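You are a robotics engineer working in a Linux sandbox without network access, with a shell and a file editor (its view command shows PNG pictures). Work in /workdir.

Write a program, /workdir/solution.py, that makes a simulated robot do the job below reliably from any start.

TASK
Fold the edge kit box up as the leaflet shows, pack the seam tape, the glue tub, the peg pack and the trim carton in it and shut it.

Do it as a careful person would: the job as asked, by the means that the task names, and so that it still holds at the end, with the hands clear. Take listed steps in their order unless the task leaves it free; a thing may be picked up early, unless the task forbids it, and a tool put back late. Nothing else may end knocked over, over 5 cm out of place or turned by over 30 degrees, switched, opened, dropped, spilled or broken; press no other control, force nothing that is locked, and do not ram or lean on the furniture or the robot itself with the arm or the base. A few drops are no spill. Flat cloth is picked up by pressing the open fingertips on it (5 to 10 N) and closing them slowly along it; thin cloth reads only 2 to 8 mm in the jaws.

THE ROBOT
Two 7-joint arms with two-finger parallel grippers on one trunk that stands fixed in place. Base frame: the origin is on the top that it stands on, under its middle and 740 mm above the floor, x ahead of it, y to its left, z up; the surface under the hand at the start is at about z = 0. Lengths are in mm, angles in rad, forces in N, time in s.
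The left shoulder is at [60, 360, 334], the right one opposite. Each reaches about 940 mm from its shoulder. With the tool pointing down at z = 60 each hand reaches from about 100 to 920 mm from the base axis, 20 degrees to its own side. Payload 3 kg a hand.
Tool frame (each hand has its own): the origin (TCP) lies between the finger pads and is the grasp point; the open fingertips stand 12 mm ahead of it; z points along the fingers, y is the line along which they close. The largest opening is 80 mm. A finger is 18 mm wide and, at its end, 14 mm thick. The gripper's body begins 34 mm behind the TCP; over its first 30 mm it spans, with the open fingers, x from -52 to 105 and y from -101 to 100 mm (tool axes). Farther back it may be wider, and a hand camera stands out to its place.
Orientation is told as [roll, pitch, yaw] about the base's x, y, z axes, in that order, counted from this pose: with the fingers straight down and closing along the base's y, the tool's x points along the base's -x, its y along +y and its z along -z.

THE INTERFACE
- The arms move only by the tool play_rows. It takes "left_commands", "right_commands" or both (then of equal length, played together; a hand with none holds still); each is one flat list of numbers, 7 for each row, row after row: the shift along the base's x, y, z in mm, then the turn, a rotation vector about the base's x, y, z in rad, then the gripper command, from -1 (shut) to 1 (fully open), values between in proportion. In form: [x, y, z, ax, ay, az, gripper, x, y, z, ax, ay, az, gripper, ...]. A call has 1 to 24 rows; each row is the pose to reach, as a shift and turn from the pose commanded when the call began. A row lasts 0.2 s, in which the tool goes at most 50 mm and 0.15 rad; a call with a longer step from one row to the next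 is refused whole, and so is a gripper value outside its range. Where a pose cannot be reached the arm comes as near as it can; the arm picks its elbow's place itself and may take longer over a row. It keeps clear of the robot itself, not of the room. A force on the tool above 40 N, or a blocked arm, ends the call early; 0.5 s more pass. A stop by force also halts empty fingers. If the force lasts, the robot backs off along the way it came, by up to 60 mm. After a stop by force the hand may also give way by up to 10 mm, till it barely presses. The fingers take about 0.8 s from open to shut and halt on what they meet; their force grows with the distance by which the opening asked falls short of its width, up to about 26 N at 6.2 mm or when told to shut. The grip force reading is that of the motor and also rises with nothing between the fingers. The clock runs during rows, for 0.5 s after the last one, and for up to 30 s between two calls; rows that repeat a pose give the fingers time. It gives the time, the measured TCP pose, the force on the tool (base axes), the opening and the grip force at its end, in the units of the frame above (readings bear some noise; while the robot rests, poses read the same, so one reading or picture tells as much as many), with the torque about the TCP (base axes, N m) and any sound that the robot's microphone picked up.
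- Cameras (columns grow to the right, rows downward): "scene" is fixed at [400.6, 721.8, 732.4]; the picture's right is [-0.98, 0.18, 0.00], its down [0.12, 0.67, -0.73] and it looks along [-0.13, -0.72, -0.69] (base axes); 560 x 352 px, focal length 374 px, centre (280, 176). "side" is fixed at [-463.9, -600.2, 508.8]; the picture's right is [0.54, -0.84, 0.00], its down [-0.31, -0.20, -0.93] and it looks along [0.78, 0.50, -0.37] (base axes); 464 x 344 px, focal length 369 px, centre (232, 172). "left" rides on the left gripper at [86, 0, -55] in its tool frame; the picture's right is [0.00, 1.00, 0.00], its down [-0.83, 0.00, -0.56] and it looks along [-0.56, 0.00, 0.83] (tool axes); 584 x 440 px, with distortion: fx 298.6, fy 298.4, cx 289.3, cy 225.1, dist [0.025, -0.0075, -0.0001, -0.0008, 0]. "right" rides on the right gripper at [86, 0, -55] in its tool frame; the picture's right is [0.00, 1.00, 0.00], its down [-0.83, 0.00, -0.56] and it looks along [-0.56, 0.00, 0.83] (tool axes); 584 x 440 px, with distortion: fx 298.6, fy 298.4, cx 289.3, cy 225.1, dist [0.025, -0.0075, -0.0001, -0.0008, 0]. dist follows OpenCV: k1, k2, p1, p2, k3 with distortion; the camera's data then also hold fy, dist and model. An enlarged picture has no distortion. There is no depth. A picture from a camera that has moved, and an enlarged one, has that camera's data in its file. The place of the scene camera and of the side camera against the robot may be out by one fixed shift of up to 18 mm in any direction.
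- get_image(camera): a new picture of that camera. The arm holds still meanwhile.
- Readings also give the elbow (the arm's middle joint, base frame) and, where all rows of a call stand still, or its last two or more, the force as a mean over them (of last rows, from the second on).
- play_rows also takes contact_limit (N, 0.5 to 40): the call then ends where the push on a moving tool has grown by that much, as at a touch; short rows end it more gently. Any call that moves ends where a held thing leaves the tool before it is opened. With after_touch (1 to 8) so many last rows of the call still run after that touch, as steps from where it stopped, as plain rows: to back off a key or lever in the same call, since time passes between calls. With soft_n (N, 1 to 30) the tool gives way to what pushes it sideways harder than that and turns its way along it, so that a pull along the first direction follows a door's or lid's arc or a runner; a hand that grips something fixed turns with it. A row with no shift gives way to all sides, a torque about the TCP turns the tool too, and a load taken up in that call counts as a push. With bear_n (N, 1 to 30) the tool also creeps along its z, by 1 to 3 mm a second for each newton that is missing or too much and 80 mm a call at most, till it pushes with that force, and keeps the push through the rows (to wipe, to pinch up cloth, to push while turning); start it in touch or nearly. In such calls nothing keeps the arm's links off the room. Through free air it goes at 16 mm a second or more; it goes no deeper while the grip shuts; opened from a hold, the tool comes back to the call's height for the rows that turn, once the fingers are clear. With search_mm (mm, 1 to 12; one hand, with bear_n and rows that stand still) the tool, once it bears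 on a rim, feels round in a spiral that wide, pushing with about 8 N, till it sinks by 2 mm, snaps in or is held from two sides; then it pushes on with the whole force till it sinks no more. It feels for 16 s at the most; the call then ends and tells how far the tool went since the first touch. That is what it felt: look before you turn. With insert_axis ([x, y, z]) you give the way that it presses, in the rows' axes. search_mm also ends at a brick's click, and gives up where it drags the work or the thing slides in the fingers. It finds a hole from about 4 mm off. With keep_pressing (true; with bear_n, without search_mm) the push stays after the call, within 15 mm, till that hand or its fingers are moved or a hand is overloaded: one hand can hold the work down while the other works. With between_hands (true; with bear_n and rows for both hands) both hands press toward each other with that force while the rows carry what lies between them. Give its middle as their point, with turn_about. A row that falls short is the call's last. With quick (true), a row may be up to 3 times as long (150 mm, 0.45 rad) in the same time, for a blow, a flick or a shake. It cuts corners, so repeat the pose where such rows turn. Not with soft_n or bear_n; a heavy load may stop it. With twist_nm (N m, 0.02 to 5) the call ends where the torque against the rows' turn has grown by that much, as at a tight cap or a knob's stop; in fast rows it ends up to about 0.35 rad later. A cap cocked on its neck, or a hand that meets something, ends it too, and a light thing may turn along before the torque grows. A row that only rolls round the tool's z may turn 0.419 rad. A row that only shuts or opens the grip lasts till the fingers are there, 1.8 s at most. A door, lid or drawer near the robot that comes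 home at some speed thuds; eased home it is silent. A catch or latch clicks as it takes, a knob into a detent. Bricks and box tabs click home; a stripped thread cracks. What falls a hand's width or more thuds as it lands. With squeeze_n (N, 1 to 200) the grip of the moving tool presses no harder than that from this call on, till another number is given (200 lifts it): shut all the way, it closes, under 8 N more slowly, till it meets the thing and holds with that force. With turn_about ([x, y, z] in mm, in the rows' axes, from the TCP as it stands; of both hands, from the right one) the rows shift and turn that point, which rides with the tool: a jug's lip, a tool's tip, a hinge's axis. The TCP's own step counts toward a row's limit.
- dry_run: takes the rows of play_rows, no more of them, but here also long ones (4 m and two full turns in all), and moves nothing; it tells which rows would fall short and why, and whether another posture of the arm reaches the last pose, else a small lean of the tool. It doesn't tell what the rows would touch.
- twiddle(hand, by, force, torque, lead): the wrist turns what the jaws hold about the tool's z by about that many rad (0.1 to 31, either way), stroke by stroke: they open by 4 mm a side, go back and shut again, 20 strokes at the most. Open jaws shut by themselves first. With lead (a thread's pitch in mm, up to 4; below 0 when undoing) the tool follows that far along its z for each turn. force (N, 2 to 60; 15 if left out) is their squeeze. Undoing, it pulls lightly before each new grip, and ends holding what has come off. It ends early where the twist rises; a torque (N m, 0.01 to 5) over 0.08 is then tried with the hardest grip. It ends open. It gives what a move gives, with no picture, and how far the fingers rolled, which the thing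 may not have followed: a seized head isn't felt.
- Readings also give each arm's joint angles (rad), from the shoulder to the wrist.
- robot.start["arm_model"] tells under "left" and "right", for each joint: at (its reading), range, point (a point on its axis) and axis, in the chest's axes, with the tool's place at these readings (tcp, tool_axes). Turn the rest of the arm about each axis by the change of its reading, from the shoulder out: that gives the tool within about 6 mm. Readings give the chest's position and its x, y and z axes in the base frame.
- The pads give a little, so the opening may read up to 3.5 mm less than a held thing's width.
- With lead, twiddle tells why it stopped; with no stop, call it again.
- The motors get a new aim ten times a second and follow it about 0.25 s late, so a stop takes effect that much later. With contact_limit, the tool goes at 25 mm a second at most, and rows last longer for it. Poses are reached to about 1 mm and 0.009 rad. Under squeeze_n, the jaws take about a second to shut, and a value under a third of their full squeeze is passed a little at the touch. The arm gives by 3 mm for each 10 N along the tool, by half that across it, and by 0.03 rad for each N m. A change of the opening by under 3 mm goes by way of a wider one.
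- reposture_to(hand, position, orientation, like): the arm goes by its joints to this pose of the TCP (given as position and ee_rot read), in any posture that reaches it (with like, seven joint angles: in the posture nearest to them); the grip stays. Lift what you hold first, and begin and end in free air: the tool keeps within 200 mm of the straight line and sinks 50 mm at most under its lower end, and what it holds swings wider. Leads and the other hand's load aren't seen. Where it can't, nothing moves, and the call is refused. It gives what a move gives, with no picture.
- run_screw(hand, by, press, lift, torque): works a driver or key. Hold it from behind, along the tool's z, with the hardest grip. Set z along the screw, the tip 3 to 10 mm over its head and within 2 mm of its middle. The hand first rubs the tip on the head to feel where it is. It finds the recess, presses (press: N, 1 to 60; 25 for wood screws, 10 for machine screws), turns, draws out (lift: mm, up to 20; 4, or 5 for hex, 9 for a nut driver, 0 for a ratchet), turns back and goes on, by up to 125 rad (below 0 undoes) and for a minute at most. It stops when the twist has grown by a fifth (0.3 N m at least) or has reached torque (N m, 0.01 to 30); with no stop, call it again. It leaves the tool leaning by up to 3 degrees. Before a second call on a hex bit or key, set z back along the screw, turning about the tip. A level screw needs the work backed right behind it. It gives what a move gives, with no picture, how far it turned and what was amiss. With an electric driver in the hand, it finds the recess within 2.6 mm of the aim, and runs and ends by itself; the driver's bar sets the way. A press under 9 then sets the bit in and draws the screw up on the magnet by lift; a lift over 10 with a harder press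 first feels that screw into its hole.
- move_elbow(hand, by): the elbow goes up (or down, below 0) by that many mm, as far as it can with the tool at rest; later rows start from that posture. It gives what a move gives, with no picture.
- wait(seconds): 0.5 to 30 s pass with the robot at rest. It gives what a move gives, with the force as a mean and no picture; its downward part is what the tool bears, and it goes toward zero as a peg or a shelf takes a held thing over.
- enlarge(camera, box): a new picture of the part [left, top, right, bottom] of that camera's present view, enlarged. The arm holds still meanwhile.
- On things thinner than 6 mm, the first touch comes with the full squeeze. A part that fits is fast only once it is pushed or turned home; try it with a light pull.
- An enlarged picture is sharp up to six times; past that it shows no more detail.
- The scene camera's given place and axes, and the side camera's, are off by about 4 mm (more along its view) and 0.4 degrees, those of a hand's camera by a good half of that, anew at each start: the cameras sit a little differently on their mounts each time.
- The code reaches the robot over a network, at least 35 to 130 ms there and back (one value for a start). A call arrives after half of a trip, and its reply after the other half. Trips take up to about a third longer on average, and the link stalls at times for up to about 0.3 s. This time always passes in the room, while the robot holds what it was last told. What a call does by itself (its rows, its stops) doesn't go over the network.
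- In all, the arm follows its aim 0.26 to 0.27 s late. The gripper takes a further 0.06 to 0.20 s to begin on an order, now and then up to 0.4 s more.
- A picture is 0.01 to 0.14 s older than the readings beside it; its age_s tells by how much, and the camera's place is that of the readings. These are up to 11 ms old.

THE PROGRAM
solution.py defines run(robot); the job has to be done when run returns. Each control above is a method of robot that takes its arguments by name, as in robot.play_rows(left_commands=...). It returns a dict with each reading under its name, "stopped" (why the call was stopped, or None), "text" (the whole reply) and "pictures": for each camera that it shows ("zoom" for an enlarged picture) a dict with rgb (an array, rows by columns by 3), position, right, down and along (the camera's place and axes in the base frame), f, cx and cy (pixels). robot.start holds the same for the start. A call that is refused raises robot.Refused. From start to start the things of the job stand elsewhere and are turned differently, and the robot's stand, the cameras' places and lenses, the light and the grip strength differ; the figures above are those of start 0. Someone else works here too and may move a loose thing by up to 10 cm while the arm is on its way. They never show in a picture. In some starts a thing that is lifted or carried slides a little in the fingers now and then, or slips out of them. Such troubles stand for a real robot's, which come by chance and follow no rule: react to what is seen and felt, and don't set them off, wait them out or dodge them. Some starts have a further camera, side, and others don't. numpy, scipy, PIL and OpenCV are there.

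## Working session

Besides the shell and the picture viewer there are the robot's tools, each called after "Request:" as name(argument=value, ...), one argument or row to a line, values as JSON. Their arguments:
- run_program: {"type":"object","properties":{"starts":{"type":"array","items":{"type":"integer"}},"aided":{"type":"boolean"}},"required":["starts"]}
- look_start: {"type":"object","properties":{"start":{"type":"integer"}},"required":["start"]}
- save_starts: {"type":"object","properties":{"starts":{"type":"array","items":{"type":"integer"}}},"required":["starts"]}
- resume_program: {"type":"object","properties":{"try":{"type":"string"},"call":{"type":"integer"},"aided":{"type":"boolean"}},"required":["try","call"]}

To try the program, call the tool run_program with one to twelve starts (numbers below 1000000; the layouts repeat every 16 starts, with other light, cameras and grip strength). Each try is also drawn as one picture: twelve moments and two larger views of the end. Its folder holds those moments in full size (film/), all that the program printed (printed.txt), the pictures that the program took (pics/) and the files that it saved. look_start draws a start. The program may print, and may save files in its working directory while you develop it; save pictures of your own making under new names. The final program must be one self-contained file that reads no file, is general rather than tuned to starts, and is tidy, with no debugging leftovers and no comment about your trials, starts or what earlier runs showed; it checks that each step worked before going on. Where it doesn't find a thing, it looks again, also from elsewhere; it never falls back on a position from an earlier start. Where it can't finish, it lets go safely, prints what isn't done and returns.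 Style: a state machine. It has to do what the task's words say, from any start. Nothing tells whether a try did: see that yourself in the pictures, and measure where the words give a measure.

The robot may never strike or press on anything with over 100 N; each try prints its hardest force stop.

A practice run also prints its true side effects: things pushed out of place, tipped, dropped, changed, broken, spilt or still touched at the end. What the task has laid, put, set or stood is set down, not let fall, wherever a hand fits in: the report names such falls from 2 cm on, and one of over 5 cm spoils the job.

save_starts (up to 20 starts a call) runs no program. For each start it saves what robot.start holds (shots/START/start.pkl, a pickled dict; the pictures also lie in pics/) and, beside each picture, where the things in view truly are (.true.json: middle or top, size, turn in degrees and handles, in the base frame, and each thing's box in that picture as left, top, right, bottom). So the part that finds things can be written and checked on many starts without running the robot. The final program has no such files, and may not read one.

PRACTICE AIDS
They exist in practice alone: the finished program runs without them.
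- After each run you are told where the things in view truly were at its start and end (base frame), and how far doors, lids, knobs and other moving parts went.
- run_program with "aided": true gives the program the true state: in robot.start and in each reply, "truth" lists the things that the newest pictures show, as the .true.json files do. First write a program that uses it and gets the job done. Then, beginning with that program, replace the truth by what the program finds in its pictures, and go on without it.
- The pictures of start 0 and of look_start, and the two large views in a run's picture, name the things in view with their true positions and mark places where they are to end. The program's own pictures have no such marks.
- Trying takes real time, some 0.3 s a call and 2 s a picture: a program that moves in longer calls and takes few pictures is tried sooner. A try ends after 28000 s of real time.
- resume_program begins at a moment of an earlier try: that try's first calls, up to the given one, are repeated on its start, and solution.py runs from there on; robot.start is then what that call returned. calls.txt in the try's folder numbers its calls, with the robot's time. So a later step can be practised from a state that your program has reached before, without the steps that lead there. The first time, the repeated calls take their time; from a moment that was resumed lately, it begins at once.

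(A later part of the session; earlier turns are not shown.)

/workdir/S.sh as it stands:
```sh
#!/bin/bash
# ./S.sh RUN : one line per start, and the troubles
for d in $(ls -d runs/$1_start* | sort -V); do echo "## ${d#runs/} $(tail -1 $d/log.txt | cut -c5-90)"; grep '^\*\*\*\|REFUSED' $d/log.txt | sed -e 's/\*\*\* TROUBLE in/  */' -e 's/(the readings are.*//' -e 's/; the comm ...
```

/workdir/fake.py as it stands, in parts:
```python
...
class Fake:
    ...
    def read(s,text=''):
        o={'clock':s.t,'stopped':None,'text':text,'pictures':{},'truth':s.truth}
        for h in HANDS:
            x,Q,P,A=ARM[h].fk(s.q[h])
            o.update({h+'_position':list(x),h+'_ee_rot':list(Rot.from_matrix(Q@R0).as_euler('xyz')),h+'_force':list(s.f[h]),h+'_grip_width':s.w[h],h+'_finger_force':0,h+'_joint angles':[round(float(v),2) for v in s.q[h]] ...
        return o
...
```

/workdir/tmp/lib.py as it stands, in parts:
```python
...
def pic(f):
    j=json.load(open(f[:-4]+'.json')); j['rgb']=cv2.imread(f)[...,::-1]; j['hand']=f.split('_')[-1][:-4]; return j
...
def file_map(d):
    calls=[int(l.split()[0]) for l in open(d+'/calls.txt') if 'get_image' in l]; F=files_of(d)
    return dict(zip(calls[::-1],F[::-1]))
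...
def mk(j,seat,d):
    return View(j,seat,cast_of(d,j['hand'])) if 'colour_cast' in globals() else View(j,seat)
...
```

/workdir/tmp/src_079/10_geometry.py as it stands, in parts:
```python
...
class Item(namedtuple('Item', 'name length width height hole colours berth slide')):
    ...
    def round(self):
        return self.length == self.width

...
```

```bash
cd /workdir; cat src/50_folding*
```

```text
# ---------------------------------------------------------------- folding

# The places of the box at which both hands reach what a step needs.
SIDE_AT = {'left': Frame(292, -25, 3), 'right': Frame(264, -48, 0)}
HALFWAY_AT = Frame(278, -150, 12)
EAR_AT = Frame(267, -52, 12)
FRONT_AT = Frame(273, -18, 27)
BACK_AT = Frame(278, -195, -6)
WING_AT = Frame(325, -100, 33)
PACK_AT = Frame(316, -60, -10)

SPRING_BACK = 0.58   # a crease comes to rest at this share of the angle that it was held at
EAR_SPLAY = -16.0    # creasing a side wall leaves its ears at this angle
LID_PUSH = 3.5       # the packed box slides this far while its lid is pushed over
SLOTS = (0, -75.2, 0)

# The stages of rolling the front wall: its angle, that of the wall top, and the hand's yaw and lean.
ROLL = ((17, 20, 90, 4), (20, 27, 90, 16), (25, 35, 90, 16), (31, 45, 90, 16), (36, 54, 90, 16), (38, 62, 125, 10),
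        (54, 70, 125, 8), (68, 72, 125, 4), (80, 68, 125, 0), (78, 70, 155, -8), (76, 72, 180, -18))

# The stages of closing it, with the hand astride: y and z of the inner pad's tip, the opening and the lean.
PUSH_UPRIGHT = ((-58, 67, 80, 33), (-56, 68, 62, 36), (-55, 69, 50, 38), (-50, 71, 50, 38), (-45.3, 72.5, 50, 38))
PRESS_IN = ((-46, 64, 46, 31), (-47, 54, 41, 22), (-48, 45, 38, 10), (-50, 36, 35, 5), (-54, 24, 32, 0))


class Rake:
    """Two open fingers side by side that lift a flat panel by its edge and fold it.

    In its frame the hinge runs along y and x points to the panel's edge. Finger 1 leads, on the side `lead`.
    """

    def __init__(self, frame, length, opening, lead, yaw=180):
        self.frame, self.length, self.opening, self.lead = frame, length, opening, lead
        self.upright = turn_z(yaw) @ TOOL_DOWN
        self.half = opening / 2 + FINGER_THICK

    def corner(self, finger):
        return self.upright.T @ (-FINGER_HALF, finger * self.lead * self.half, -TIP)

    def pose(self, finger, p, yaw=0.0, roll=0.0, lean=0.0):
        R = turn_z(yaw * self.lead) @ turn((1, 0, 0), roll * self.lead) @ turn((0, 1, 0), lean) @ self.upright
        return self.frame.put(p, self.frame.Q @ R, self.opening, self.corner(finger))

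    def where(self, finger, pose):
        return self.frame.local(pose.p + pose.R @ self.corner(finger))

    def against(self, angle, offset, most_lean):
        """The pose that holds the panel at that angle; the hinge lies `offset` farther out than was seen."""
        lean = np.interp(angle, (60, 138), (0, most_lean))
        overlap = np.interp(angle, (45, 85), (5, 10))
        edge = self.length * heading(angle) + CARD / 2 * heading(angle - 90)
        x, z = edge - overlap * heading(max(angle, 90 + lean) if angle > 90 + lean else 90 - lean)
        return self.pose(0, (x + offset, 0, z + CARD / 2), lean=lean)


def slot_grip(box, height, opening=None):
    return box.put(np.add(SLOTS, (0, 0, height)), box.tool(90, 35, 90), opening, FAR_EDGE)


def astride_front(box, y, z, opening, lean=0.0):
    """The right hand astride the front wall, with the tip of its inner pad at that y and z."""
    return box.put((54.5, y, z), box.tool(180, lean, -85), opening, (0, -opening / 2, TIP))


def lid_point(wall, lid, along, flap=0.0, out=0.0):
    """y and z of a point on the outside of the lid, or of the flap if it lies `out` from the flap's hinge."""
    last = wall + lid + (flap if out else 0)
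    return ((81.5, CARD / 2) + 49 * heading(wall) + along * heading(wall + lid) + out * heading(last)
            + CARD / 2 * heading(last - 90))


def on_top(box, y, z):
    return box.put((-15, y, z), box.tool(-90, 28, 90), 40)


def from_behind(box, x, place, lean, opening):
    """The left hand behind the lid with its fingers side by side and their front edge at that y and z."""
    return box.put((x, *place), box.tool(-90, lean, 90), opening, FAR_EDGE)


class Folder:
    """The steps that fold and shut the box."""

    def __init__(self, arms, bench):
        self.arms, self.bench = arms, bench

    # -- holding and carrying

    def hold_down(self, hand, x, y, R):
        box = self.bench.box
        self.arms.move(hand, box.put((x, y, 30), R, 0), box.put((x, y, 15), R))
        if not self.arms.move(hand, box.put((x, y, -5), R), contact_limit=3, step=2):
            raise Trouble('the holding hand finds nothing to press on')
        self.arms.bear(hand, 25, 4, keep_pressing=True)

    def side_grip(self, box, hand, side, lean, height=24.0, opening=0.0):
        y = -45 if hand == 'right' else 25
        return box.put((86.5 * SIDE[side], y, height), box.tool(90 * SIDE[hand], lean, -90 * SIDE[hand]), opening)

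    def check_pinch(self, hand, what):
        if not 0.8 < self.arms.width(hand) < 5:
            raise Trouble(f'the {what} is not between the fingers')

    def hold_side(self, hand, side, lean):
        box, slant = self.bench.box, 25 * cos(self.bench.angle(side + ' side'))
        grip = self.side_grip(box, hand, side, lean)
        astride = moved(grip, box.Q[:, 0] * SIDE[side] * slant, 36)
        self.arms.travel(**{hand: raised(astride, 60)})
        self.arms.move(hand, astride, step=15)
        self.arms.move(hand, *[grip] * 5, squeeze_n=FULL_SQUEEZE)
        self.check_pinch(hand, side + ' side')

    def carry(self, hand, side, lean, goal):
        self.arms.move(hand, self.side_grip(goal, hand, side, lean, 24.5), step=11, spin=2.3, carrying=True)
        self.check_pinch(hand, side + ' side')
        self.bench.box = goal

    def let_go(self, hand):
        self.arms.stay(hand, 3, 32)

    def carry_blank(self, hand, goal):
        """Carry the flat blank with a fingertip's edge in each of its two slots."""
        arms, box = self.arms, self.bench.box
        arms.travel(**{hand: slot_grip(box, 110, 80), OTHER[hand]: ASIDE[OTHER[hand]]})
        self.bench.glance()
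        box = self.bench.box
        arms.settle(hand, slot_grip(box, 8), step=25)
        arms.move(hand, slot_grip(box, -3), contact_limit=3, step=1)
        arms.bear(hand, 4, 3)
        arms.stay(hand, 4, 0, squeeze_n=15)
        if not 52 < arms.width(hand) < 62:
            raise Trouble('the fingers missed the slots')
        slots = box.point(SLOTS) * (0, 2 / 3, 0) + goal.point(SLOTS) * (1, 1 / 3, 0)
        straightened = Frame(*slots[:2], goal.yaw).child(0, -SLOTS[1])
        arms.move(hand, slot_grip(box, 3), step=2)
        arms.move(hand, slot_grip(straightened, 3), slot_grip(goal, 3), step=10, spin=2.3, carrying=True)
        arms.move(hand, slot_grip(goal, 1), step=2)
        arms.stay(hand, 3, 80)
        self.bench.box = goal
        self.bench.look()

    def bring(self, goal):
        """See to it that the box stands at the goal."""
        def is_within(distance, angle):
            return np.linalg.norm(bench.box.o - goal.o) < distance and abs(bench.box.yaw - goal.yaw) < angle

        bench = self.bench
        if is_within(9, 2.5):
            return bench.box
        if bench.angle('left side') < 60:
            if shoulder_room('right', slot_grip(bench.box, 110)) < -15:
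                self.carry_blank('left', HALFWAY_AT)
            self.carry_blank('right', goal)
        else:
            if bench.angle('back wall') < 10:
                hand, side, leans = 'left', 'left', (15, 15)
                self.arms.travel(right=ASIDE['right'])
            elif bench.clearance(self.side_grip(bench.box, 'right', 'right', 18)) > 1:
                hand, side, leans = 'right', 'right', (18, 18)
            else:
                hand, side, leans = 'right', 'left', (20, 2)
            self.hold_side(hand, side, leans[0])
            self.carry(hand, side, leans[1], goal)
            self.let_go(hand)
            bench.look()
        if not is_within(15, 4):
            raise Trouble('the box did not come along')
        return bench.box

    # -- creasing a flat panel

    def lift_edge(self, hand, rake, lifts):
        """Bear against the panel's cut edge and take it up by friction, one finger after the other.

        `lifts` lists the angle, force and pace of each stage. Gives how much farther out the edge lay than was seen.
        """
        arms, out, length, y = self.arms, rake.frame.Q[:, 0], rake.length, rake.lead * rake.half
        rise = max(4.5, length / 14)
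        yaw, roll = math.degrees(2.7 / rake.half), math.degrees(0.51 * rise / rake.half) - 0.5
        inward = (-out).tolist()
        arms.move(hand, rake.pose(1, (length + 6, y, 30), yaw), rake.pose(1, (length + 6, y, 7), yaw))
        arms.settle(hand, rake.pose(1, (length + 4, y, 1), yaw, -0.5), step=1.5)
        if not arms.shift(hand, -11 * out, step=0.8, contact_limit=2.5):
            raise Trouble('the finger finds no edge')
        arms.stay(hand, 5, bear_n=8, insert_axis=inward)
        spot = rake.where(1, arms.pose(hand)) + (0, 0, rise)
        arms.move(hand, rake.pose(1, spot, yaw, roll), rake.pose(1, spot, 0, roll),
                  step=1, spin=48 / rake.half, bear_n=8, insert_axis=inward)
        spot = rake.where(-1, arms.pose(hand))
        arms.move(hand, rake.pose(-1, spot, -yaw, roll), step=1, spin=54 / rake.half, bear_n=8, insert_axis=inward)
        angle = math.degrees(rise / length)
        for goal, force, pace in lifts:
            arc = [length * (heading(a) - heading(angle)) for a in np.linspace(angle, goal, 5)[1:]]
            arms.move(hand, *[moved(arms.aim[hand], x * out - z * DOWN) for x, z in arc],
                      step=pace, bear_n=force, insert_axis=inward)
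            angle = goal
            if force > 6.5 and arms.force(hand) @ out < 1.2:
                raise Trouble('the edge slipped off the finger')
        return rake.where(-1, arms.pose(hand))[0] - length * cos(angle - 2) - CARD / 2 * sin(angle)

    def crease(self, name, hand, rake, holder, top, lean, lifts=((14, 13, 1.2), (35, 13, 1.8))):
        """Fold a panel over to the angle `top` and let it spring back, while the other hand holds the box down."""
        arms, bench = self.arms, self.bench
        x, y, R = holder
        arms.travel(**{OTHER[hand]: bench.box.put((x, y, 85), R, 0), hand: rake.pose(0, (rake.length + 10, 0, 70))})
        self.hold_down(OTHER[hand], x, y, R)
        bench.hoped[name] = SPRING_BACK * top
        if bench.angle(name) < 10:
            start, offset = 45, self.lift_edge(hand, rake, lifts)
        else:
            start, offset = bench.angle(name), 0.0
            arms.move(hand, rake.against(start, 12, lean), step=10)
        arms.move(hand, *[rake.against(a, offset, lean) for a in np.linspace(start, top, 20)], step=5)
        arms.wait(5.5)
        arms.move(hand, *[rake.against(a, offset, lean) for a in np.linspace(top, 0.44 * top, 6)], step=8)
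        bench.look()

    def fold_side(self, side):
        box, s = self.bring(SIDE_AT[side]), SIDE[side]
        rake = Rake(box.child(86.5 * s, -12, 90 - 90 * s), 49, 54, -s, yaw=0)
        holder = (-50 * s, 35, box.tool(0, 11, 125) if s > 0 else box.tool(-158, 19, 52))
        self.bench.hoped = {f'{side} {end} ear': EAR_SPLAY for end in ('front', 'back')}
        self.crease(side + ' side', 'right', rake, holder, 150, 22, ((14, 11, 1.3), (35, 12, 2)))
        self.bench.expect(side + ' side', 76, 100)

    def fold_flap(self):
        """Left well short of square, the flap will spring against the front wall and keep the lid down."""
        box = self.bring(BACK_AT)
        self.crease('flap', 'left', Rake(box.child(0, 283.4, 90), 40, 80, 1), (3, 165, box.tool(93, 14, -118)), 95, 20)
        self.bench.expect('flap', 40, 75)
        self.bench.settled.add('flap')

    def fold_wing(self, side):
        box, s = self.bring(BACK_AT if side == 'left' else WING_AT), SIDE[side]
        rake = Rake(box.child(81.5 * s, 220, 90 - 90 * s), 40, 44, s)
        holder = (-45 * s, 164, box.tool(45, 10, -125) if s > 0 else box.tool(160, 7, 180))
        self.crease(side + ' wing', 'left', rake, holder, 156, 20 if s > 0 else 14)
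        self.bench.expect(side + ' wing', 82, 102)
        self.bench.settled.add(side + ' wing')

    # -- the ears

    def turn_ear(self, hand, side, top):
        """Sweep the ear at that hand's end of the side wall round to the angle `top` and let it spring back."""
        arms, box, sx, sy = self.arms, self.bench.box, SIDE[side], -SIDE[hand]

        def pose(angle, gap=0.0):
            along, normal = np.array([-sx * sin(angle), sy * cos(angle)]), np.array([sx * cos(angle), sy * sin(angle)])
            radius = np.interp(angle, (0, 60, 90), (40, 44, 48)) if angle <= 90 else np.interp(angle, (90, 130), (35.7, 40))
            x, y = (86.5 * sx, 78.5 * sy) + radius * along + (CARD / 2 + gap) * normal
            R = box.tool(-90 * sy, np.interp(angle, (0, 100), (0, 20)), 90 * sy)
            R = turn((0, 1, 0), np.interp(angle, (0, 70), (8, 0)) * (sx < 0)) @ R
            return box.put((x, y, 30), R, 45, (-FINGER_HALF, sx * sy * (22.5 + FINGER_THICK * (angle > 90)), TIP))

        arms.travel(**{hand: raised(pose(EAR_SPLAY, 12), 55)})
        arms.move(hand, pose(EAR_SPLAY, 12), step=20)
        self.bench.hoped[f'{side} {"back" if sy > 0 else "front"} ear'] = SPRING_BACK * top
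        arms.move(hand, *[pose(a) for a in np.linspace(EAR_SPLAY, top, 33)], step=6)
        arms.wait(4)
        arms.move(hand, *[pose(a) for a in np.linspace(top, 0.44 * top, 8)], step=10)
        arms.rise(100, [hand])

    def fold_front_ear(self, side):
        self.hold_side('left', side, 15)
        self.carry('left', side, 15, EAR_AT if side == 'right' else FRONT_AT)
        self.bench.glance()
        self.turn_ear('right', side, 140)
        self.let_go('left')
        self.bench.look()
        self.bench.expect(side + ' front ear', 60, 100)

    def fold_back_ears(self):
        self.hold_side('right', 'right', 15)
        self.carry('right', 'right', 15, BACK_AT)
        self.bench.glance()
        for side in HANDS:
            self.turn_ear('left', side, 156)
        self.let_go('right')
        self.bench.look()
        for side in HANDS:
            self.bench.expect(side + ' back ear', 60, 100)

    # -- the front wall

    def roll_front(self, box):
        """Raise the front wall over the ears with one finger and roll the inner wall over into the box.

        The wall top's crease is bent first, while the ears are not yet in its way. The finger drags the wall up
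        by friction, which it loses when it twists, so the hand turns only before and after that.
        """
        def bending(wall, top, yaw, lean, gap=0.0):
            last = wall + top + 10
            y, z = ((-81.5 - gap, CARD / 2) + 49 * heading(180 - wall) + 6.9 * heading(180 - wall - top)
                    + 49.8 * heading(180 - last) + CARD / 2 * heading(270 - last)
                    - np.interp(last, (45, 130), (4, 7)) * heading(180 - max(last, 90 + lean)))
            return box.put((46, y, z), box.tool(yaw, lean, 60 + yaw / 3), 80, (-FINGER_HALF, -40 - FINGER_THICK, TIP))

        arms, bench, holder = self.arms, self.bench, box.tool(-180, 15, 90)
        wall, top = bench.angle('front wall'), bench.angle('wall top') + bench.angle('inner wall') - 10
        rake = Rake(box.child(-6.3, -81.5, -90), 105.5, 80, -1)
        flat = 2 * wall + top < 20
        start = rake.pose(0, (113, 0, 70)) if flat else raised(bending(wall, top, 125, 8, 25), 20)
        arms.travel(left=box.put((-35, 52, 75), holder, 0), right=start)
        self.hold_down('left', -35, 52, holder)
        if flat:
            gap, stages = 2.5 + self.lift_edge('right', rake, ((8, 7, 1.5), (19, 6, 2.2), (30, 4.5, 2.5))), ROLL
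        else:
            gap, stages = 0.0, [(wall, top, 125, 8), *(stage for stage in ROLL[5:] if stage[0] > min(wall, 67))]
            arms.move('right', bending(wall, top, 125, 8, 15), step=10)
        arms.move('right', *[bending(*stage, gap) for stage in stages], step=4.5, spin=5)
        for stages in (PUSH_UPRIGHT, PRESS_IN):
            arms.move('right', *[astride_front(box, *stage) for stage in stages], step=2, spin=3)
        arms.sync('left')
        arms.move('left', *[moved(arms.aim['left'], box.Q @ by) for by in ((0, 3, 20), (-15, 40, 22))], step=15)
        arms.move('right', astride_front(box, -59, 22, 27), astride_front(box, -59, 9.5, 27), step=2.5)

    def lock_front(self, box):
        """Pinch the inner wall against the outer one and press its tabs home into the slots."""
        arms = self.arms
        arms.shut('right')
        for _ in range(10):
            if arms.width('right') > 9.8:
                arms.wait(1.5)
        if not 6 < arms.width('right') < 11:
            raise Trouble('the inner wall does not close up to the front wall')
        for squeeze in (12, 8, 6, 6, 6):
            arms.bear('right', 29, 12, squeeze_n=squeeze)
            if arms.tip('right')[2] < 7.2:
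                break
        y = box.local(arms.tip('right'))[1] + 2
        arms.stay('right', 4, 28)
        arms.rise(80, ['right'])
        arms.shut('right')
        arms.move('right', *[box.put((30, y, z), box.tool(180)) for z in (68, 60)], step=10)
        arms.move('right', box.put((30, y, 45), box.tool(180)), contact_limit=3, step=2)
        for force in (10, 20, 28):
            arms.bear('right', force, 6)
        if not 50 < arms.tip('right')[2] < 53:
            raise Trouble('the tabs are not in their slots')
        arms.move('right', *[box.put((30, y - back, z), box.tool(180)) for back, z in ((0, 65), (60, 85))], step=20)
        arms.home(['right'])

    def fold_front(self):
        box = self.bring(FRONT_AT)
        self.bench.hoped = dict(TRAY)
        if sum(map(self.bench.angle, ('front wall', 'wall top', 'inner wall'))) < 170:
            self.roll_front(box)
        else:
            self.arms.travel(left=ASIDE['left'], right=astride_front(box, -52, 75, 56))
            self.arms.move('right', *[astride_front(box, *stage) for stage in ((-52, 44, 56), (-52, 36, 44), (-54, 24, 36),
                                                                               (-59, 22, 27), (-59, 9.5, 27))], step=2.5)
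        self.lock_front(box)
        self.bench.folds.update(TRAY)
        self.bench.settled |= set(TRAY)
        self.bench.look()

    # -- the back wall and the lid

    def lift_lid(self):
        """Take the lid up off the table by its right wing, so that a finger gets behind it."""
        def grip(wall, lid, tilt, opening=0.0, off=0.0):
            y, z = lid_point(wall, lid, 120) + (33.5 + off) * heading(wall + lid + 90)
            return box.put((81.5, y, z), box.tool(-90, tilt, -90), opening, (0, 0, 0))

        arms, box = self.arms, self.bring(WING_AT)
        self.hold_side('right', 'left', 23)
        arms.travel(left=grip(0, 0, 9, 32, 55))
        arms.move('left', grip(0, 0, 9, 32), step=20)
        arms.stay('left', 5, 0, squeeze_n=14)
        self.check_pinch('left', 'wing')
        self.bench.hoped = {'back wall': 23.0, 'lid': 0.0}
        arms.move('left', *[grip(*stage) for stage in ((1, 6, 11), (4, 14, 14), (14, 20, 19))], step=6)
        arms.move('left', *[grip(*stage) for stage in ((28, 20, 22), (42, 20, 26), (54, 20, 30))], step=8)
        arms.wait(3)
        arms.move('left', *[grip(*stage) for stage in ((44, 16, 25), (32, 12, 18), (24, 8, 14))], step=8)
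        self.let_go('left')
        arms.move('left', grip(24, 8, 14, 32, 60), step=20)
        self.let_go('right')
        self.bench.look()
        self.bench.expect('back wall', 12, 60)

    def raise_lid(self):
        """Push the lid from behind till the back wall stands upright. Gives the way by which the left hand came."""
        def at_rim(wall, lid):
            return from_behind(box, np.interp(wall + lid, (30, 66), (-38, -10)),
                               lid_point(wall, lid, 153) - 16 * heading(70), 20, 60)

        def on_back(wall, lid, along, lean):
            return from_behind(box, -10, lid_point(wall, lid, along), lean, 60)

        box, wall, lid = self.bench.box, self.bench.angle('back wall'), self.bench.angle('lid')
        self.hold_side('right', 'right', 27)
        way = [at_rim(*stage) for stage in ((wall, lid), (31, 7), (40, 15), (48, 18)) if wall + lid <= sum(stage) < 70]
        way += [on_back(*stage) for stage in ((60, 20, 136, 22), (70, 22, 128, 22), (85, 22, 115, 22), (90, 25, 105, 24))
                if sum(stage[:2]) > min(110, wall + lid - 15)]
        way.insert(0, moved(way[0], 25 * box.Q[:, 1]))
        self.arms.travel(left=moved(way[0], box.Q @ (0, 10, 90)))
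        self.arms.move('left', way[0], step=25)
        self.arms.move('left', *way[1:], step=11)
        return way

    def raise_back_wall(self):
        self.bring(PACK_AT)
        way = self.raise_lid()
        self.bench.hoped = {'back wall': 40.0, 'lid': 10.0}
        self.arms.wait(3)
        self.arms.move('left', *way[-2::-1], step=14)
        self.arms.rise(220, ['left'])
        self.let_go('right')
        self.bench.look()
        self.bench.expect('back wall', 18, 95)

    def tuck_flap(self):
        """Swing the lid over and steer its flap in behind the front wall. Gives the place of the box.

        A lid that is creased already is too limp to raise the back wall, so then the wall is pushed and the flap pulled.
        """
        def at_front(place):
            return box.put((35, *place), box.tool(90, 33, -68), 0, FAR_EDGE)

        def on_flap(lid, flap):
            return at_front(lid_point(90, lid, 153, flap, 24))

        def on_lid(lid):
            return from_behind(box, -15, lid_point(90, lid, 94), 24, 50)

        def at_back(*place):
            return from_behind(box, -10, place, 22, 40)

        arms, bench, box = self.arms, self.bench, self.bring(PACK_AT)
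        lid, flap = bench.angle('lid'), bench.angle('flap') + 4
        limp = lid > 32
        if limp:
            self.hold_side('right', 'right', 27)
            arms.travel(left=at_back(160, 130))
            arms.move('left', at_back(145, 40), at_back(83.5, 40), step=8)
        else:
            self.raise_lid()
            arms.move('left', on_lid(37), step=8)
        self.let_go('right')
        arms.move('right', box.put((86.5, -70, 72), box.tool(90, 28, -90)), at_front((-125, 110)), step=20)
        if limp:
            box = box.child(0, -LID_PUSH)
            arms.move('right', at_front((-115, 170)), raised(on_flap(lid - 6, flap), 10), step=20)
            arms.move('right', *[on_flap(angle, flap) for angle in np.linspace(lid - 6, 67, 5)], step=5)
        else:
            arms.move('left', on_lid(48), on_lid(58), on_lid(66), step=7)
            box = box.child(0, -LID_PUSH)
            arms.move('right', moved(on_flap(67, flap), box.Q @ (0, -8, 14)), step=20)
            arms.move('right', on_flap(67, flap), step=4)
            arms.move('left', moved(arms.aim['left'], box.Q @ (0, 10, 20)), at_back(95, 90), at_back(92, 36), step=20)
        arms.move('left', at_back(83.5, 36), step=4)
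        bench.hoped = {'back wall': 88.0, 'lid': 92.0, 'flap': 87.0}
        stages = ((69, 68), (70, 80), (70, 92), (70, 105), (74, 104), (77, 101))
        arms.move('right', *[on_flap(*stage) for stage in stages], step=2.5)
        arms.bear('right', 10, 4, keep_pressing=True)
        arms.move('left', at_back(100, 36), at_back(100, 100), on_top(box, 18, 96), step=20)
        arms.move('left', on_top(box, 12, 72), on_top(box, 11, 66), step=3)
        arms.sync('right')
        arms.move('right', *[moved(arms.aim['right'], box.Q @ by) for by in ((0, -3, 6), (0, -50, 40))], step=6)
        return box

    def shut_lid(self):
        """The flap has to spring against the front wall before the lid goes down, or it lands on what is packed."""
        arms, bench, box = self.arms, self.bench, self.bench.box
        if bench.angle('back wall') + bench.angle('lid') < 165:
            box = self.tuck_flap()
        else:
            arms.travel(left=on_top(box, 11, 100))
        arms.settle('left', on_top(box, 11, 66), step=10)
        arms.move('left', on_top(box, 9, 55), step=2)
        arms.wait(3)
        blocked = arms.force('left')[2] > 6
        arms.shift('left', -15 * DOWN, step=2)
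        bench.look()
        if blocked or bench.angle('back wall') + bench.angle('lid') < 177:
            raise Trouble('the lid does not stay shut')
```

```bash
cd /workdir; ls runs/079_start220/pics | tail -12; cat tmp/lib.py | head -60; cat G.sh V.sh; cat tmp/o9.py
```

```text
619_right.json
619_right.png
620_left.json
620_left.png
621_right.json
621_right.png
623_right.json
623_right.png
625_right.json
625_right.png
627_right.json
627_right.png
import sys,pickle,json,glob,time,functools
SRC=__import__('os').environ.get('SRC','src')
exec(''.join(open(p).read() for p in sorted(glob.glob(f'/workdir/{SRC}/[1-4]*.py'))))
np.set_printoptions(precision=2,suppress=True,linewidth=200)
I={i.name:i for i in ITEMS}
def pic(f):
    j=json.load(open(f[:-4]+'.json')); j['rgb']=cv2.imread(f)[...,::-1]; j['hand']=f.split('_')[-1][:-4]; return j
@functools.lru_cache(None)
def files_of(d):
    return [f for f in sorted(glob.glob(d+'/pics/*.png'),key=lambda f:int(f.split('/')[-1].split('_')[0])) if not f.split('/')[-1].startswith('000')]
@functools.lru_cache(None)
def file_map(d):
    calls=[int(l.split()[0]) for l in open(d+'/calls.txt') if 'get_image' in l]; F=files_of(d)
    return dict(zip(calls[::-1],F[::-1]))
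@functools.lru_cache(None)
def cast_of(d,hand):
    return np.median([colour_cast(j) for j in map(pic,files_of(d)[:8]) if j['hand']==hand],0)
def mk(j,seat,d):
    return View(j,seat,cast_of(d,j['hand'])) if 'colour_cast' in globals() else View(j,seat)
def layout(n):
    return {t['name']:t for f in glob.glob(f'/workdir/shots/{n%16}/pics/*.true.json') for t in json.load(open(f))['things']}
#!/bin/bash
# ./G.sh run start [before] [after] [which] : context around troubles
grep -n -m ${5:-9} -B${3:-8} -A${4:-1} '^\*\*\*\|REFUSED' runs/$1_start$2/log.txt | sed -e 's/^[0-9]*[-:]//' -e 's/ F([-0-1]\{1,2\}\.[0-9],[-0-1]\{1,2\}\.[0-9],[-0-1]\{1,2\}\.[0-9])//g' | cut -c1-${W:-250}
#!/bin/bash
# ./V.sh RUN START 'from' 'to' : compact log
sed -n "/$3/,/${4:-=== END}/p" runs/$1_start$2/log.txt | grep -v "look:2\|hold_down:2\|lift_edge:\(8\|9\|12\|14\|17\)<\|dry \[\]" | sed -e 's/ F([-0-1]\{1,2\}\.[0-9],[-0-1]\{1,2\}\.[0-9],[-0-1]\{1,2\}\.[0-9])//g' -e 's/<[a-z_]*:[0-9]*//' -e 's/ t[0-9]* / /' -e 's/\.[0-9]\([,)]\)/\1/g' -e 's/ pic .*//' -e 's/ [LR]BE=90\/[0-9]*//g' | cut -c1-${W:-170}

TRIES = 6
LAYOUTS_ = [(216,85),(246,-175),(215,113),(210,135),(268,132),(216,161),(248,-240),(325,174),(211,160),(355,158),(215,172),(210,52),(260,119),(248,110),(241,88),(322,178)]
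F_ = dict(layout=None, done=set())
plain_survey_ = Bench.survey
def survey_(self):
    plain_survey_(self)
    F_['layout'] = int(np.argmin(np.linalg.norm(np.array(LAYOUTS_) - self.box.o[:2], axis=1)))
    log('  layout', F_['layout'])
Bench.survey = survey_
def once_(tag, layouts):
    if F_['layout'] in layouts and tag not in F_['done']:
        F_['done'].add(tag); return True
plain_bear_ = Arms.bear
def bear_(self, hand, force, rows, **o):
    plain_bear_(self, hand, force, rows, **o)
    if force == 10 and o.get('keep_pressing') and once_('lid', LID_):
        raise Trouble('FORCED')
Arms.bear = bear_
plain_stow_ = Packer.stow
def stow_(self, item, crept=0):
    d = DROP_.get(F_['layout'])
    if d and item.name.startswith(d[0]) and once_('drop', DROP_):
        box = self.bench.box
        self.bench.places[item] = box.child(*item.berth, 90)
        self.convey(item_grip(item, box.child(d[1], d[2], d[3]), box.tool(d[3]), OVER_THE_WALL), step=20)
        self.release(10)
        raise Trouble('FORCED drop')
    plain_stow_(self, item, crept)
Packer.stow = stow_
plain_grips_, plain_out_ = Packer.grips, Packer.draw_out
def grips_(self, item, place, leans=(0,)):
    if leans[0] and item.name[:3] == DRAG_.get(F_['layout']) and 'drag' not in F_['done']:
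        return []
    return plain_grips_(self, item, place, leans)
def out_(self, item, top, way):
    F_['done'].add('drag'); plain_out_(self, item, top, way)
Packer.grips, Packer.draw_out = grips_, out_
plain_move_ = Arms.move
def move_(self, hand, *path, **o):
    if len(path) == len(ROLL) and o.get('spin') == 5 and once_('roll', ROLL_):
        plain_move_(self, hand, *path[:4], **o)
        raise Trouble('FORCED')
    return plain_move_(self, hand, *path, **o)
Arms.move = move_
LID_ = (14, 2, 8)
DROP_ = {12: ('glue', 50, -44, 90), 1: ('trim', 52, -34, 100), 7: ('peg', 35, -30, 75), 4: ('seam', 50, -43, 90)}
DRAG_ = {0: 'peg', 10: 'tri', 6: 'peg', 15: 'glu'}
ROLL_ = (6, 15)
```

```bash
cd /workdir; python3 -c "
import cv2,numpy as np
ims=[cv2.imread(f'runs/079_start220/pics/{n}_right.png') for n in (473,475,477)]
cv2.imwrite('tmp/m.png',np.hstack(ims))"; W=200 ./G.sh 079 220 6 8 2
```

```text
446 t897 convey:1<take:7   R(582.8,-307.7,39.3) w48.6 |  
447 t901 convey:1<carry_in:11   R(61.5,-162.8,39.8) w48.6 |  (317.4,-57.4,-9.7)
  HELD glue tub 2 true 0.9 z[32.0, 55.0] tilt0 pic [(448, 'right')]
449 t902 convey:1<carry_in:13   R(61.6,-163.5,69.8) w48.6 |  (317.4,-57.4,-9.7)
450 t905 convey:1<carry_in:14   R(51.9,-42.6,69.4) w48.6 |  (317.4,-57.4,-9.6)
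451 t906 release:1<carry_in:14   R(51.9,-42.7,69.4) w59.7 |  (317.4,-57.4,-9.6)
*** TROUBLE in pack the glue tub: FORCED drop
452 t908 let_go:14<recover:1   R(50.8,-42.3,111.6) w59.7 |  (317.4,-57.4,-9.6)
453 t911 let_go:15<recover:1   L(-45.5,224.2,246.3) w79.7 R(11.1,-112.6,248.4) w79.5 |  (317.3,-57.4,-9.6)
454 t913 let_go:15<recover:1 reposture_to  R(11.1,-112.9,247.8) w79.5 |  (317.3,-57.4,-9.6)
455 t915 tour:4<recover:5   L(310.9,169.9,309.0) w79.7 R(309.5,-169.9,308.2) w79.5 |  
456 t919 tour:10<recover:5   L(400.1,39.2,319.5) w79.7 R(400.3,-390.2,319.0) w79.5 |  
459 t921 tour:10<recover:5   L(324.4,-91.4,347.3) w79.7 R(323.9,-549.8,347.1) w79.5 |  
462 t926 tour:10<recover:5   L(324.3,308.6,316.9) w79.7 R(325.5,-29.5,315.6) w79.5 |  
465 t930 tour:12<recover:5   L(310.2,170.6,248.6) w79.7 R(308.6,-170.1,249.4) w79.5 |  
-
472 t936 look_in:4<pack:5   R(0.9,0.8,169.7) w79.5 |  (317.4,-57.4,-9.7)
  SPOT glue tub 0.55 (355.0,-101.0,0.0) moved(-5.0,3.0) err(-6.0,7.0) 0 z[3.0, 26.0] tilt0 inbox(43.6,-37.7) pic [(473, 'right')]
474 t938 look_in:4<pack:5   R(36.6,-29.4,149.9) w79.5 |  (317.3,-57.4,-9.6)
  SPOT glue tub 0.70 (356.0,-101.0,0.0) moved(-4.0,3.0) err(-5.0,7.0) 0 z[3.0, 26.0] tilt0 inbox(44.5,-37.6) pic [(475, 'right')]
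476 t940 look_in:4<pack:5   R(10.9,30.4,195.3) w79.5 |  (317.3,-57.2,-9.6)
  SPOT glue tub 0.35 (283.0,-135.0,0.0) moved(-77.0,-31.0) err(-78.0,-27.0) 0 z[3.0, 26.0] tilt0 inbox(-21.8,-83.2) pic [(477, 'right')]
*** TROUBLE in pack the glue tub: the glue tub is not seen in the box
478 t942 let_go:15<recover:1   R(11.4,-112.2,247.6) w79.5 |  (317.3,-57.4,-9.6)
479 t944 tour:4<recover:5   L(310.0,169.9,308.5) w79.7 R(309.9,-170.4,308.5) w79.5 |  
480 t948 tour:10<recover:5   L(399.8,99.9,318.4) w79.7 R(399.7,-329.9,317.5) w79.5 |  
483 t951 tour:10<recover:5   L(272.9,-30.3,346.9) w79.7 R(272.6,-429.9,346.2) w79.5 |  
486 t956 tour:10<recover:5   L(273.5,309.8,316.3) w79.7 R(273.1,-30.2,316.5) w79.5 |  
489 t960 tour:12<recover:5   L(310.4,169.8,248.5) w79.7 R(310.3,-170.1,248.6) w79.5 |  
490 t961 tour:12<recover:5 reposture_to  R(309.9,-170.0,248.0) w79.5 |  
  FIT ok 0.1s (318.1,-56.6,-9.5) n238 0.89 err(0.6,0.9,0.1) BW=42/42 LID=9/9 LBE=90/91 RBE=90/91[ WARN:0@0.007] global loadsave.cpp:275 findDecoder imread_('runs/079_start220/pics/473_right.png'): can't open/read file: check file path/integrity
[ WARN:0@0.007] global loadsave.cpp:275 findDecoder imread_('runs/079_start220/pics/475_right.png'): can't open/read file: check file path/integrity
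[ WARN:0@0.007] global loadsave.cpp:275 findDecoder imread_('runs/079_start220/pics/477_right.png'): can't open/read file: check file path/integrity
Traceback (most recent call last):
  File "<string>", line 4, in <module>
    cv2.imwrite('tmp/m.png',np.hstack(ims))
    ~~~~~~~~~~~^^^^^^^^^^^^^^^^^^^^^^^^^^^^
cv2.error: OpenCV(4.12.0) :-1: error: (-5:Bad argument) in function 'imwrite'
> Overload resolution failed:
>  - img data type = object is not supported
>  - Expected Ptr<cv::UMat> for argument 'img'
```

View /workdir/tmp/m.png

```text
The path /workdir/tmp/m.png does not exist. Please provide a valid path.
```

```bash
cd /workdir; cat > tmp/show.py <<'E'
import sys
exec(open('/workdir/tmp/lib.py').read())
d='runs/'+sys.argv[1]; fm=file_map(d)
fs=[fm[int(n)] for n in sys.argv[2:]]; print(fs)
ims=[cv2.imread(f) for f in fs]
while len(ims)%3 and len(ims)>3: ims.append(ims[0]*0)
rows=[np.hstack(ims[i:i+3]) for i in range(0,len(ims),3)]
cv2.imwrite('/workdir/tmp/m.png',np.vstack(rows))
E
python3 tmp/show.py 079_start220 473 475 477
```

```text
['runs/079_start220/pics/528_right.png', 'runs/079_start220/pics/530_right.png', 'runs/079_start220/pics/532_right.png']
```

View /workdir/tmp/m.png

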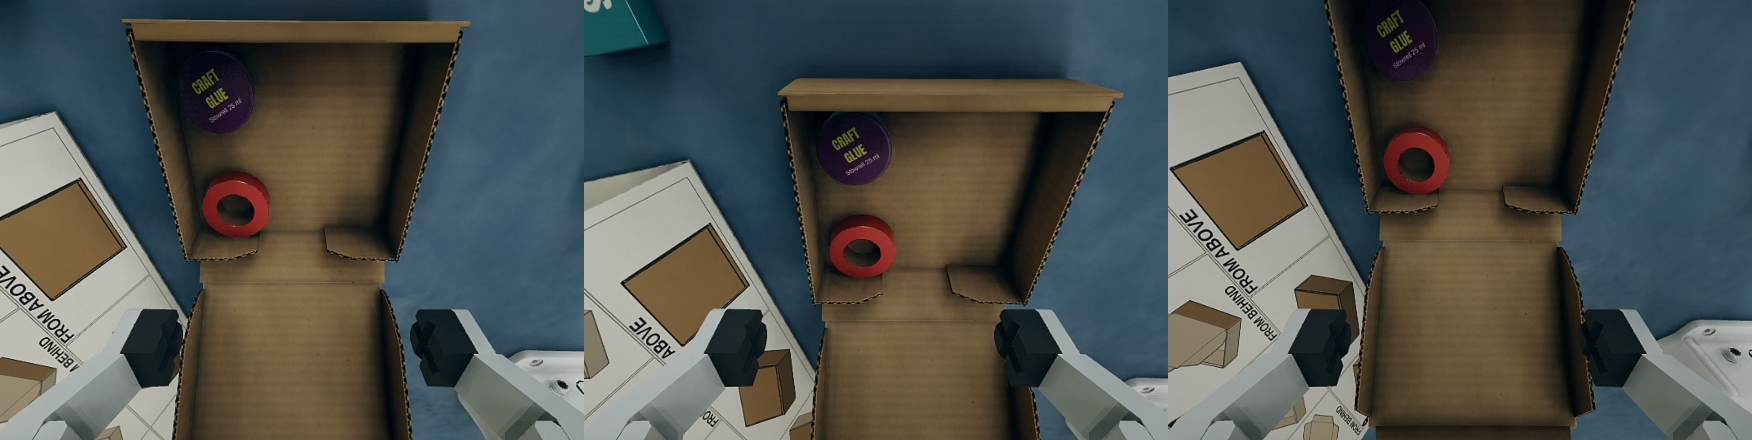

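```bash
cd /workdir; cat tmp/t_spots.py; python3 - <<'E'
exec(open('/workdir/tmp/lib.py').read())
d='runs/079_start220'
for f,(u,v) in (('528',(215,92)),('530',(270,148)),('532',(232,40))):
    V=mk(pic(f'{d}/pics/{f}_right.png'),np.zeros(6),d)
    h=V.hsv[v-25:v+25:8,u-28:u+28:8]
    print(f); print(np.round(h[...,0])); print(np.round(h[...,1],2)); print(np.round(h[...,2],2))
E
```

```text
exec(open('/workdir/tmp/lib.py').read())
cases=pickle.load(open('/workdir/tmp/spots.pkl','rb'))
for foot in map(int,sys.argv[1:]):
    R=[]
    cs=[c for c in cases if c['foot']==foot and c['tilt']<5]
    if foot==0: cs=[c for k,c in enumerate(cs) if k%2==0 or np.hypot(*c['err'])>2.7]
    for c in cs:
        if c['d'][-11:].strip('/')[:3] in('066','067'): continue
        v=mk(pic(c['file']),np.array(c['seat']),c['d']); item=I[c['name']]; near=Frame(*c['near'])
        if foot==32:
            near=Frame(*near.o[:2],80.0); o=held_offset(v,item,near,foot); s,p=2,near.child(o,0); e=abs(near.local((*c['true'][:2],0))[0]-o)
        else:
            s,p=fit_item(v,item,near,foot); e=np.linalg.norm(p.o[:2]-c['true'][:2])
        row=[np.hypot(*c['err']),e,c['score'],s]
        R.append(row)
        if e>3.3 or s<1.2: print('  ',c['d'][-11:],c['n'],c['name'],c['z'],np.round(row,2).tolist())
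    print(foot,len(R),np.percentile(R,[0,50,90,97,100],axis=0).T.round(1).tolist())
528
[[226. 224. 229. 229. 243. 246. 248.]
 [235. 233.  72.  71. 254. 255. 259.]
 [246.  68.  68.  64. 266. 269. 270.]
 [250.  67.  25. 264.  63. 274. 277.]
 [252. 258. 264.  62.  60.   7. 283.]
 [265. 263. 266.  54. 283. 293. 296.]
 [250. 268. 269. 283. 321. 289. 291.]]
[[0.64 0.8  0.78 0.49 0.63 0.51 0.47]
 [0.56 0.64 0.29 0.39 0.59 0.5  0.46]
 [0.57 0.47 0.64 0.52 0.47 0.49 0.47]
 [0.54 0.39 0.14 0.54 0.57 0.48 0.47]
 [0.51 0.56 0.59 0.62 0.48 0.28 0.5 ]
 [0.47 0.55 0.61 0.38 0.56 0.48 0.41]
 [0.4  0.53 0.6  0.61 0.22 0.61 0.6 ]]
[[0.1  0.08 0.08 0.07 0.09 0.11 0.12]
 [0.1  0.08 0.16 0.13 0.1  0.12 0.13]
 [0.1  0.24 0.16 0.25 0.14 0.15 0.15]
 [0.1  0.2  0.13 0.12 0.33 0.15 0.16]
 [0.12 0.11 0.1  0.24 0.39 0.16 0.16]
 [0.13 0.12 0.11 0.33 0.15 0.17 0.19]
 [0.1  0.13 0.13 0.13 0.35 0.16 0.17]]
530
[[216. 226. 227. 232. 238. 241. 242.]
 [244. 241. 253.  64. 258. 261. 260.]
 [256.  60.  65.  65. 275. 271. 271.]
 [261.  54.  39. 276.  59. 283. 282.]
 [271. 275. 295.  58.  58. 310. 303.]
 [275. 279. 284. 348. 293. 306. 295.]
 [286. 282. 284. 322. 295. 295. 297.]]
[[0.76 0.78 0.69 0.62 0.56 0.54 0.48]
 [0.6  0.57 0.53 0.43 0.5  0.65 0.6 ]
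 [0.64 0.37 0.59 0.63 0.44 0.61 0.59]
 [0.64 0.4  0.33 0.59 0.56 0.54 0.59]
 [0.62 0.64 0.49 0.65 0.49 0.42 0.35]
 [0.62 0.64 0.62 0.32 0.52 0.35 0.48]
 [0.42 0.63 0.63 0.23 0.52 0.52 0.5 ]]
[[0.08 0.08 0.09 0.1  0.1  0.1  0.11]
 [0.09 0.1  0.09 0.22 0.11 0.11 0.12]
 [0.1  0.12 0.22 0.23 0.1  0.13 0.14]
 [0.11 0.2  0.19 0.12 0.35 0.15 0.16]
 [0.12 0.12 0.11 0.29 0.45 0.15 0.22]
 [0.12 0.13 0.15 0.17 0.16 0.24 0.2 ]
 [0.11 0.14 0.15 0.38 0.18 0.2  0.21]]
532
[[231. 236. 233.  71. 254. 252. 254.]
 [245.  75.  67.  66. 270. 262. 264.]
 [250.  65.  66. 261.  59. 268. 271.]
 [255. 257. 262.  51.  62. 342. 278.]
 [261. 262. 269.  61.  22. 283. 316.]
 [268. 265. 271. 280. 292. 296. 285.]
 [226. 270. 276. 317. 290. 286. 287.]]
[[0.72 0.72 0.51 0.65 0.67 0.6  0.58]
 [0.67 0.3  0.56 0.42 0.51 0.62 0.58]
 [0.68 0.45 0.63 0.66 0.39 0.59 0.62]
 [0.68 0.69 0.64 0.4  0.53 0.25 0.63]
 [0.66 0.66 0.67 0.55 0.4  0.61 0.27]
 [0.69 0.65 0.69 0.67 0.51 0.48 0.62]
 [0.68 0.66 0.68 0.25 0.56 0.59 0.63]]
[[0.07 0.07 0.05 0.07 0.08 0.09 0.09]
 [0.08 0.08 0.19 0.25 0.08 0.1  0.1 ]
 [0.08 0.19 0.2  0.09 0.23 0.11 0.11]
 [0.08 0.08 0.09 0.2  0.33 0.12 0.12]
 [0.09 0.09 0.09 0.31 0.11 0.11 0.26]
 [0.1  0.1  0.1  0.1  0.12 0.13 0.13]
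 [0.06 0.1  0.11 0.26 0.12 0.14 0.14]]
```

```bash
cd /workdir; W=230 ./G.sh 079 210 3 30 1; echo; W=230 ./G.sh 079 222 8 3 1
```

```text
21 t30 grasp:5<take:5   R(341.6,-169.7,7.3) w54.9 |  
22 t32 convey:1<take:7   R(340.6,-170.0,38.8) w54.9 |  
23 t34 convey:1<set_down:3   R(357.6,-309.0,40.3) w37.2 |   STOP stopped in row 9 (right hand): the held thing left the tool; the commanded pose is now the measured one
*** TROUBLE in clear the table: stopped in row 9 (right hand): the held thing left the tool; the commanded pose is now the measured one
24 t36 let_go:9<recover:1   R(305.5,-323.3,40.1) w57.5 |  (214.7,112.9,-24.6)
25 t38 let_go:14<recover:1   R(307.4,-321.5,82.2) w57.5 qr(0.17,-0.11,0.00,3.02,0.02,0.23,-1.41) |  (215.0,113.0,-25.0)
26 t40 let_go:15<recover:1   R(307.8,-321.5,107.6) w57.5 qr(0.17,-0.23,0.00,3.03,0.01,0.35,-1.41) |  (215.0,113.0,-25.0)
27 t43 let_go:15<recover:1   L(62.6,91.4,248.7) w79.9 R(204.3,-217.1,247.4) w79.9 |  (214.8,112.8,-24.6)
28 t44 let_go:15<recover:1 reposture_to  R(204.3,-217.5,247.9) w79.9 |  (214.8,112.8,-24.6)
29 t46 tour:4<recover:5   L(310.4,170.0,306.7) w79.9 R(310.5,-169.9,308.3) w79.9 |  
30 t50 tour:10<recover:5   L(400.4,40.3,317.8) w79.9 R(399.8,-391.7,318.1) w79.9 |  
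33 t53 tour:10<recover:5   L(323.0,-89.6,346.0) w79.9 R(324.4,-549.9,346.0) w79.9 |  
36 t58 tour:10<recover:5   L(324.6,309.9,315.3) w79.9 R(323.1,-29.7,316.9) w79.9 |  
39 t62 tour:12<recover:5   L(309.5,170.4,248.4) w79.9 R(310.5,-170.1,248.0) w79.9 |  
40 t63 tour:12<recover:5 reposture_to  L(309.6,170.4,248.4) w79.9 |  
41 t65 tour:12<recover:5 reposture_to  R(309.8,-170.0,248.0) w79.9 |  
  FIT ok 0.0s (215.1,112.3,-24.5) n326 0.99 err(0.5,-0.3,0.1) 
=== clear the table | call 45 t65 real 105
46 t69 get_at:3<clear_table:5   L(36.8,365.1,317.8) w79.9 |  (214.7,112.9,-24.6)
47 can_follow:3<get_at:6 dry []
48 t72 come_over:3<take:3   R(343.6,-216.1,117.4) w71.7 |  
  SPOT seam tape 1.83 (345.0,-217.0,0.0) moved(1.0,-1.0) err(0.0,1.0) 0 z[0.0, 19.0] tilt0 pic [(49, 'right')]
50 t76 grasp:2<take:5   R(345.5,-217.2,36.1) w71.0 |  
51 t78 grasp:3<take:5   R(344.6,-216.7,7.4) w70.9 |  
52 t80 grasp:5<take:5   R(344.6,-216.7,7.4) w54.6 |  
53 t81 convey:1<take:7   R(345.1,-216.8,39.7) w54.6 |  
54 t84 convey:1<set_down:3   R(371.7,-375.1,39.8) w54.2 |  
55 t86 <genexpr>:0<lower:5   R(371.7,-376.0,16.3) w54.2 |  
56 t88 lower:6<set_down:4   R(372.2,-376.2,7.0) w54.5 |   touch
57 t90 release:1<set_down:8   R(372.2,-376.2,7.0) w70.1 |  
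58 t92 set_down:10<park:5   R(371.5,-375.3,117.9) w70.1 |  
  SPOT seam tape 1.84 (373.0,-377.0,0.0) moved(1.0,-1.0) err(1.0,0.0) 0 z[0.0, 19.0] tilt0 pic [(59, 'right')]
60 t95 withdraw:1<set_down:12   R(364.8,-375.4,187.6) w70.1 |  
61 can_follow:3<get_at:6 dry []

16 t24 get_at:3<clear_table:5   L(231.3,297.8,318.1) w79.6 |  (241.4,87.8,13.0)
17 can_follow:3<get_at:6 dry []
18 t27 come_over:3<take:3   R(295.5,-171.2,117.6) w56.1 qr(0.48,-0.28,0.25,3.03,0.17,0.40,-0.14) |  
  SPOT peg pack 1.83 (298.0,-173.0,46.0) moved(2.0,-1.0) err(1.0,0.0) 0 z[0.0, 22.0] tilt0 pic [(19, 'right')]
20 t30 grasp:2<take:5   R(296.8,-172.9,35.9) w56.1 |  
21 t32 grasp:3<take:5   R(298.0,-173.5,7.3) w56.1 |  
22 t34 grasp:5<take:5   R(297.9,-173.5,7.3) w39.8 |  
23 t36 convey:1<take:7   R(297.3,-172.9,39.9) w21.9 |   STOP stopped in row 6 (right hand): the held thing left the tool; the commanded pose is now the measured one
*** TROUBLE in clear the table: stopped in row 6 (right hand): the held thing left the tool; the commanded pose is now the measured one
24 t38 let_go:9<recover:1   R(-4.2,-266.6,39.9) w41.8 |  (241.4,87.8,13.0)
25 t40 let_go:14<recover:1   R(-5.1,-266.3,82.3) w41.8 qr(0.38,-0.12,0.34,3.02,0.15,0.23,-0.24) |  (241.4,87.8,13.0)
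26 t42 let_go:15<recover:1   R(-4.6,-266.4,107.6) w41.8 qr(0.42,-0.24,0.32,3.03,0.21,0.35,-0.27) |  (241.4,87.8,13.0)
```

```bash
cd /workdir; W=200 ./G.sh 079 214 7 4 1; echo; W=200 ./S.sh 079
```

```text
17 can_follow:3<get_at:10 dry []
18 can_follow:3<get_at:12 dry []
19 t30 come_over:3<take:3   R(328.6,-460.4,115.7) w61.1 |  
  SPOT trim carton 1.84 (318.0,-470.0,34.0) moved(2.0,-2.0) err(1.0,1.0) 0 z[0.0, 20.0] tilt0 pic [(20, 'right')]
21 t32 grasp:2<take:5   R(321.1,-467.2,35.8) w61.1 |  
22 t34 grasp:3<take:5   R(317.3,-469.8,8.6) w61.1 |  
23 t38 grasp:5<take:5   R(317.2,-469.9,8.4) w0.0 |  
*** TROUBLE in clear the table: the trim carton is not between the fingers
24 t40 let_go:14<recover:1   R(-23.0,-238.1,48.5) w0.0 |  (248.0,-239.9,23.9)
25 t42 let_go:15<recover:1   R(-22.7,-237.0,108.5) w0.0 |  (248.0,-239.9,23.8)
26 t45 let_go:15<recover:1   L(222.1,349.5,249.5) w80.0 R(85.6,40.5,249.1) w80.0 |  (247.9,-239.8,23.9)
27 t47 tour:4<recover:5   L(311.2,169.3,306.9) w80.0 R(310.6,-169.3,307.4) w80.0 |  

## 079_start208 END state=None call 617 t1177 real 1705
  * pack the trim carton: stopped in row 6 (right hand): the held thing left the tool
## 079_start209 END state=None call 627 t1245 real 1858
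  * clear the table: stopped in row 11 (right hand): the held thing left the tool
  * pack the trim carton: FORCED drop
  * pack the trim carton: a finger came down on something beside the trim carton
## 079_start210 END state=None call 631 t1254 real 1853
  * clear the table: stopped in row 9 (right hand): the held thing left the tool
  * pack the seam tape: stopped in row 9 (right hand): the held thing left the tool
  * shut the lid: FORCED
  * recovery: stopped in row 2 (right hand): the force on the tool passed its limit at 40 N 
## 079_start211 END state=None call 579 t1176 real 1755
  * pack the seam tape: stopped in row 14 (right hand): the held thing left the tool
## 079_start212 END state=None call 612 t1186 real 1762
  * pack the seam tape: FORCED drop
## 079_start214 END state=None call 619 t1227 real 1743
  * clear the table: the trim carton is not between the fingers
  * clear the table: a pose is out of reach
  * roll and lock the front wall: FORCED
## 079_start215 END state=None call 687 t1295 real 1799
  * clear the table: stopped in row 6 (right hand): the held thing left the tool
  * clear the table: the glue tub is not between the fingers
  * clear the table: stopped in row 16 (right hand): the held thing left the tool
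  * recovery: the peg pack is not found
  * fold up the left side: stopped in row 21 (right hand): the held thing left the tool
  * pack the peg pack: FORCED drop
## 079_start216 END state=None call 582 t1182 real 1701
  * shut the lid: FORCED
## 079_start218 END state=None call 594 t1146 real 1658
  * clear the table: a finger came down on something beside the peg pack
## 079_start220 END state=pack the glue tub call 571 t1056 real 1551
  * pack the glue tub: FORCED drop
  * pack the glue tub: the glue tub is not seen in the box
  * pack the glue tub: the glue tub is not seen in the box
  * pack the glue tub: the glue tub is not seen in the box
  * pack the glue tub: the glue tub is not seen in the box
  * pack the glue tub: the glue tub is not seen in the box
## 079_start222 END state=None call 599 t1185 real 1739
  * clear the table: stopped in row 6 (right hand): the held thing left the tool
  * fold up the left side: stopped in row 5 (right hand): the force on the tool passed its limit at 40 N 
  * shut the lid: FORCED
  * recovery: stopped in row 5 (right hand): the force on the tool passed its limit at 40 N 
## 079_start223 END state=None call 615 t1196 real 1717
  * clear the table: a finger came down on something beside the trim carton
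  * roll and lock the front wall: FORCED
```

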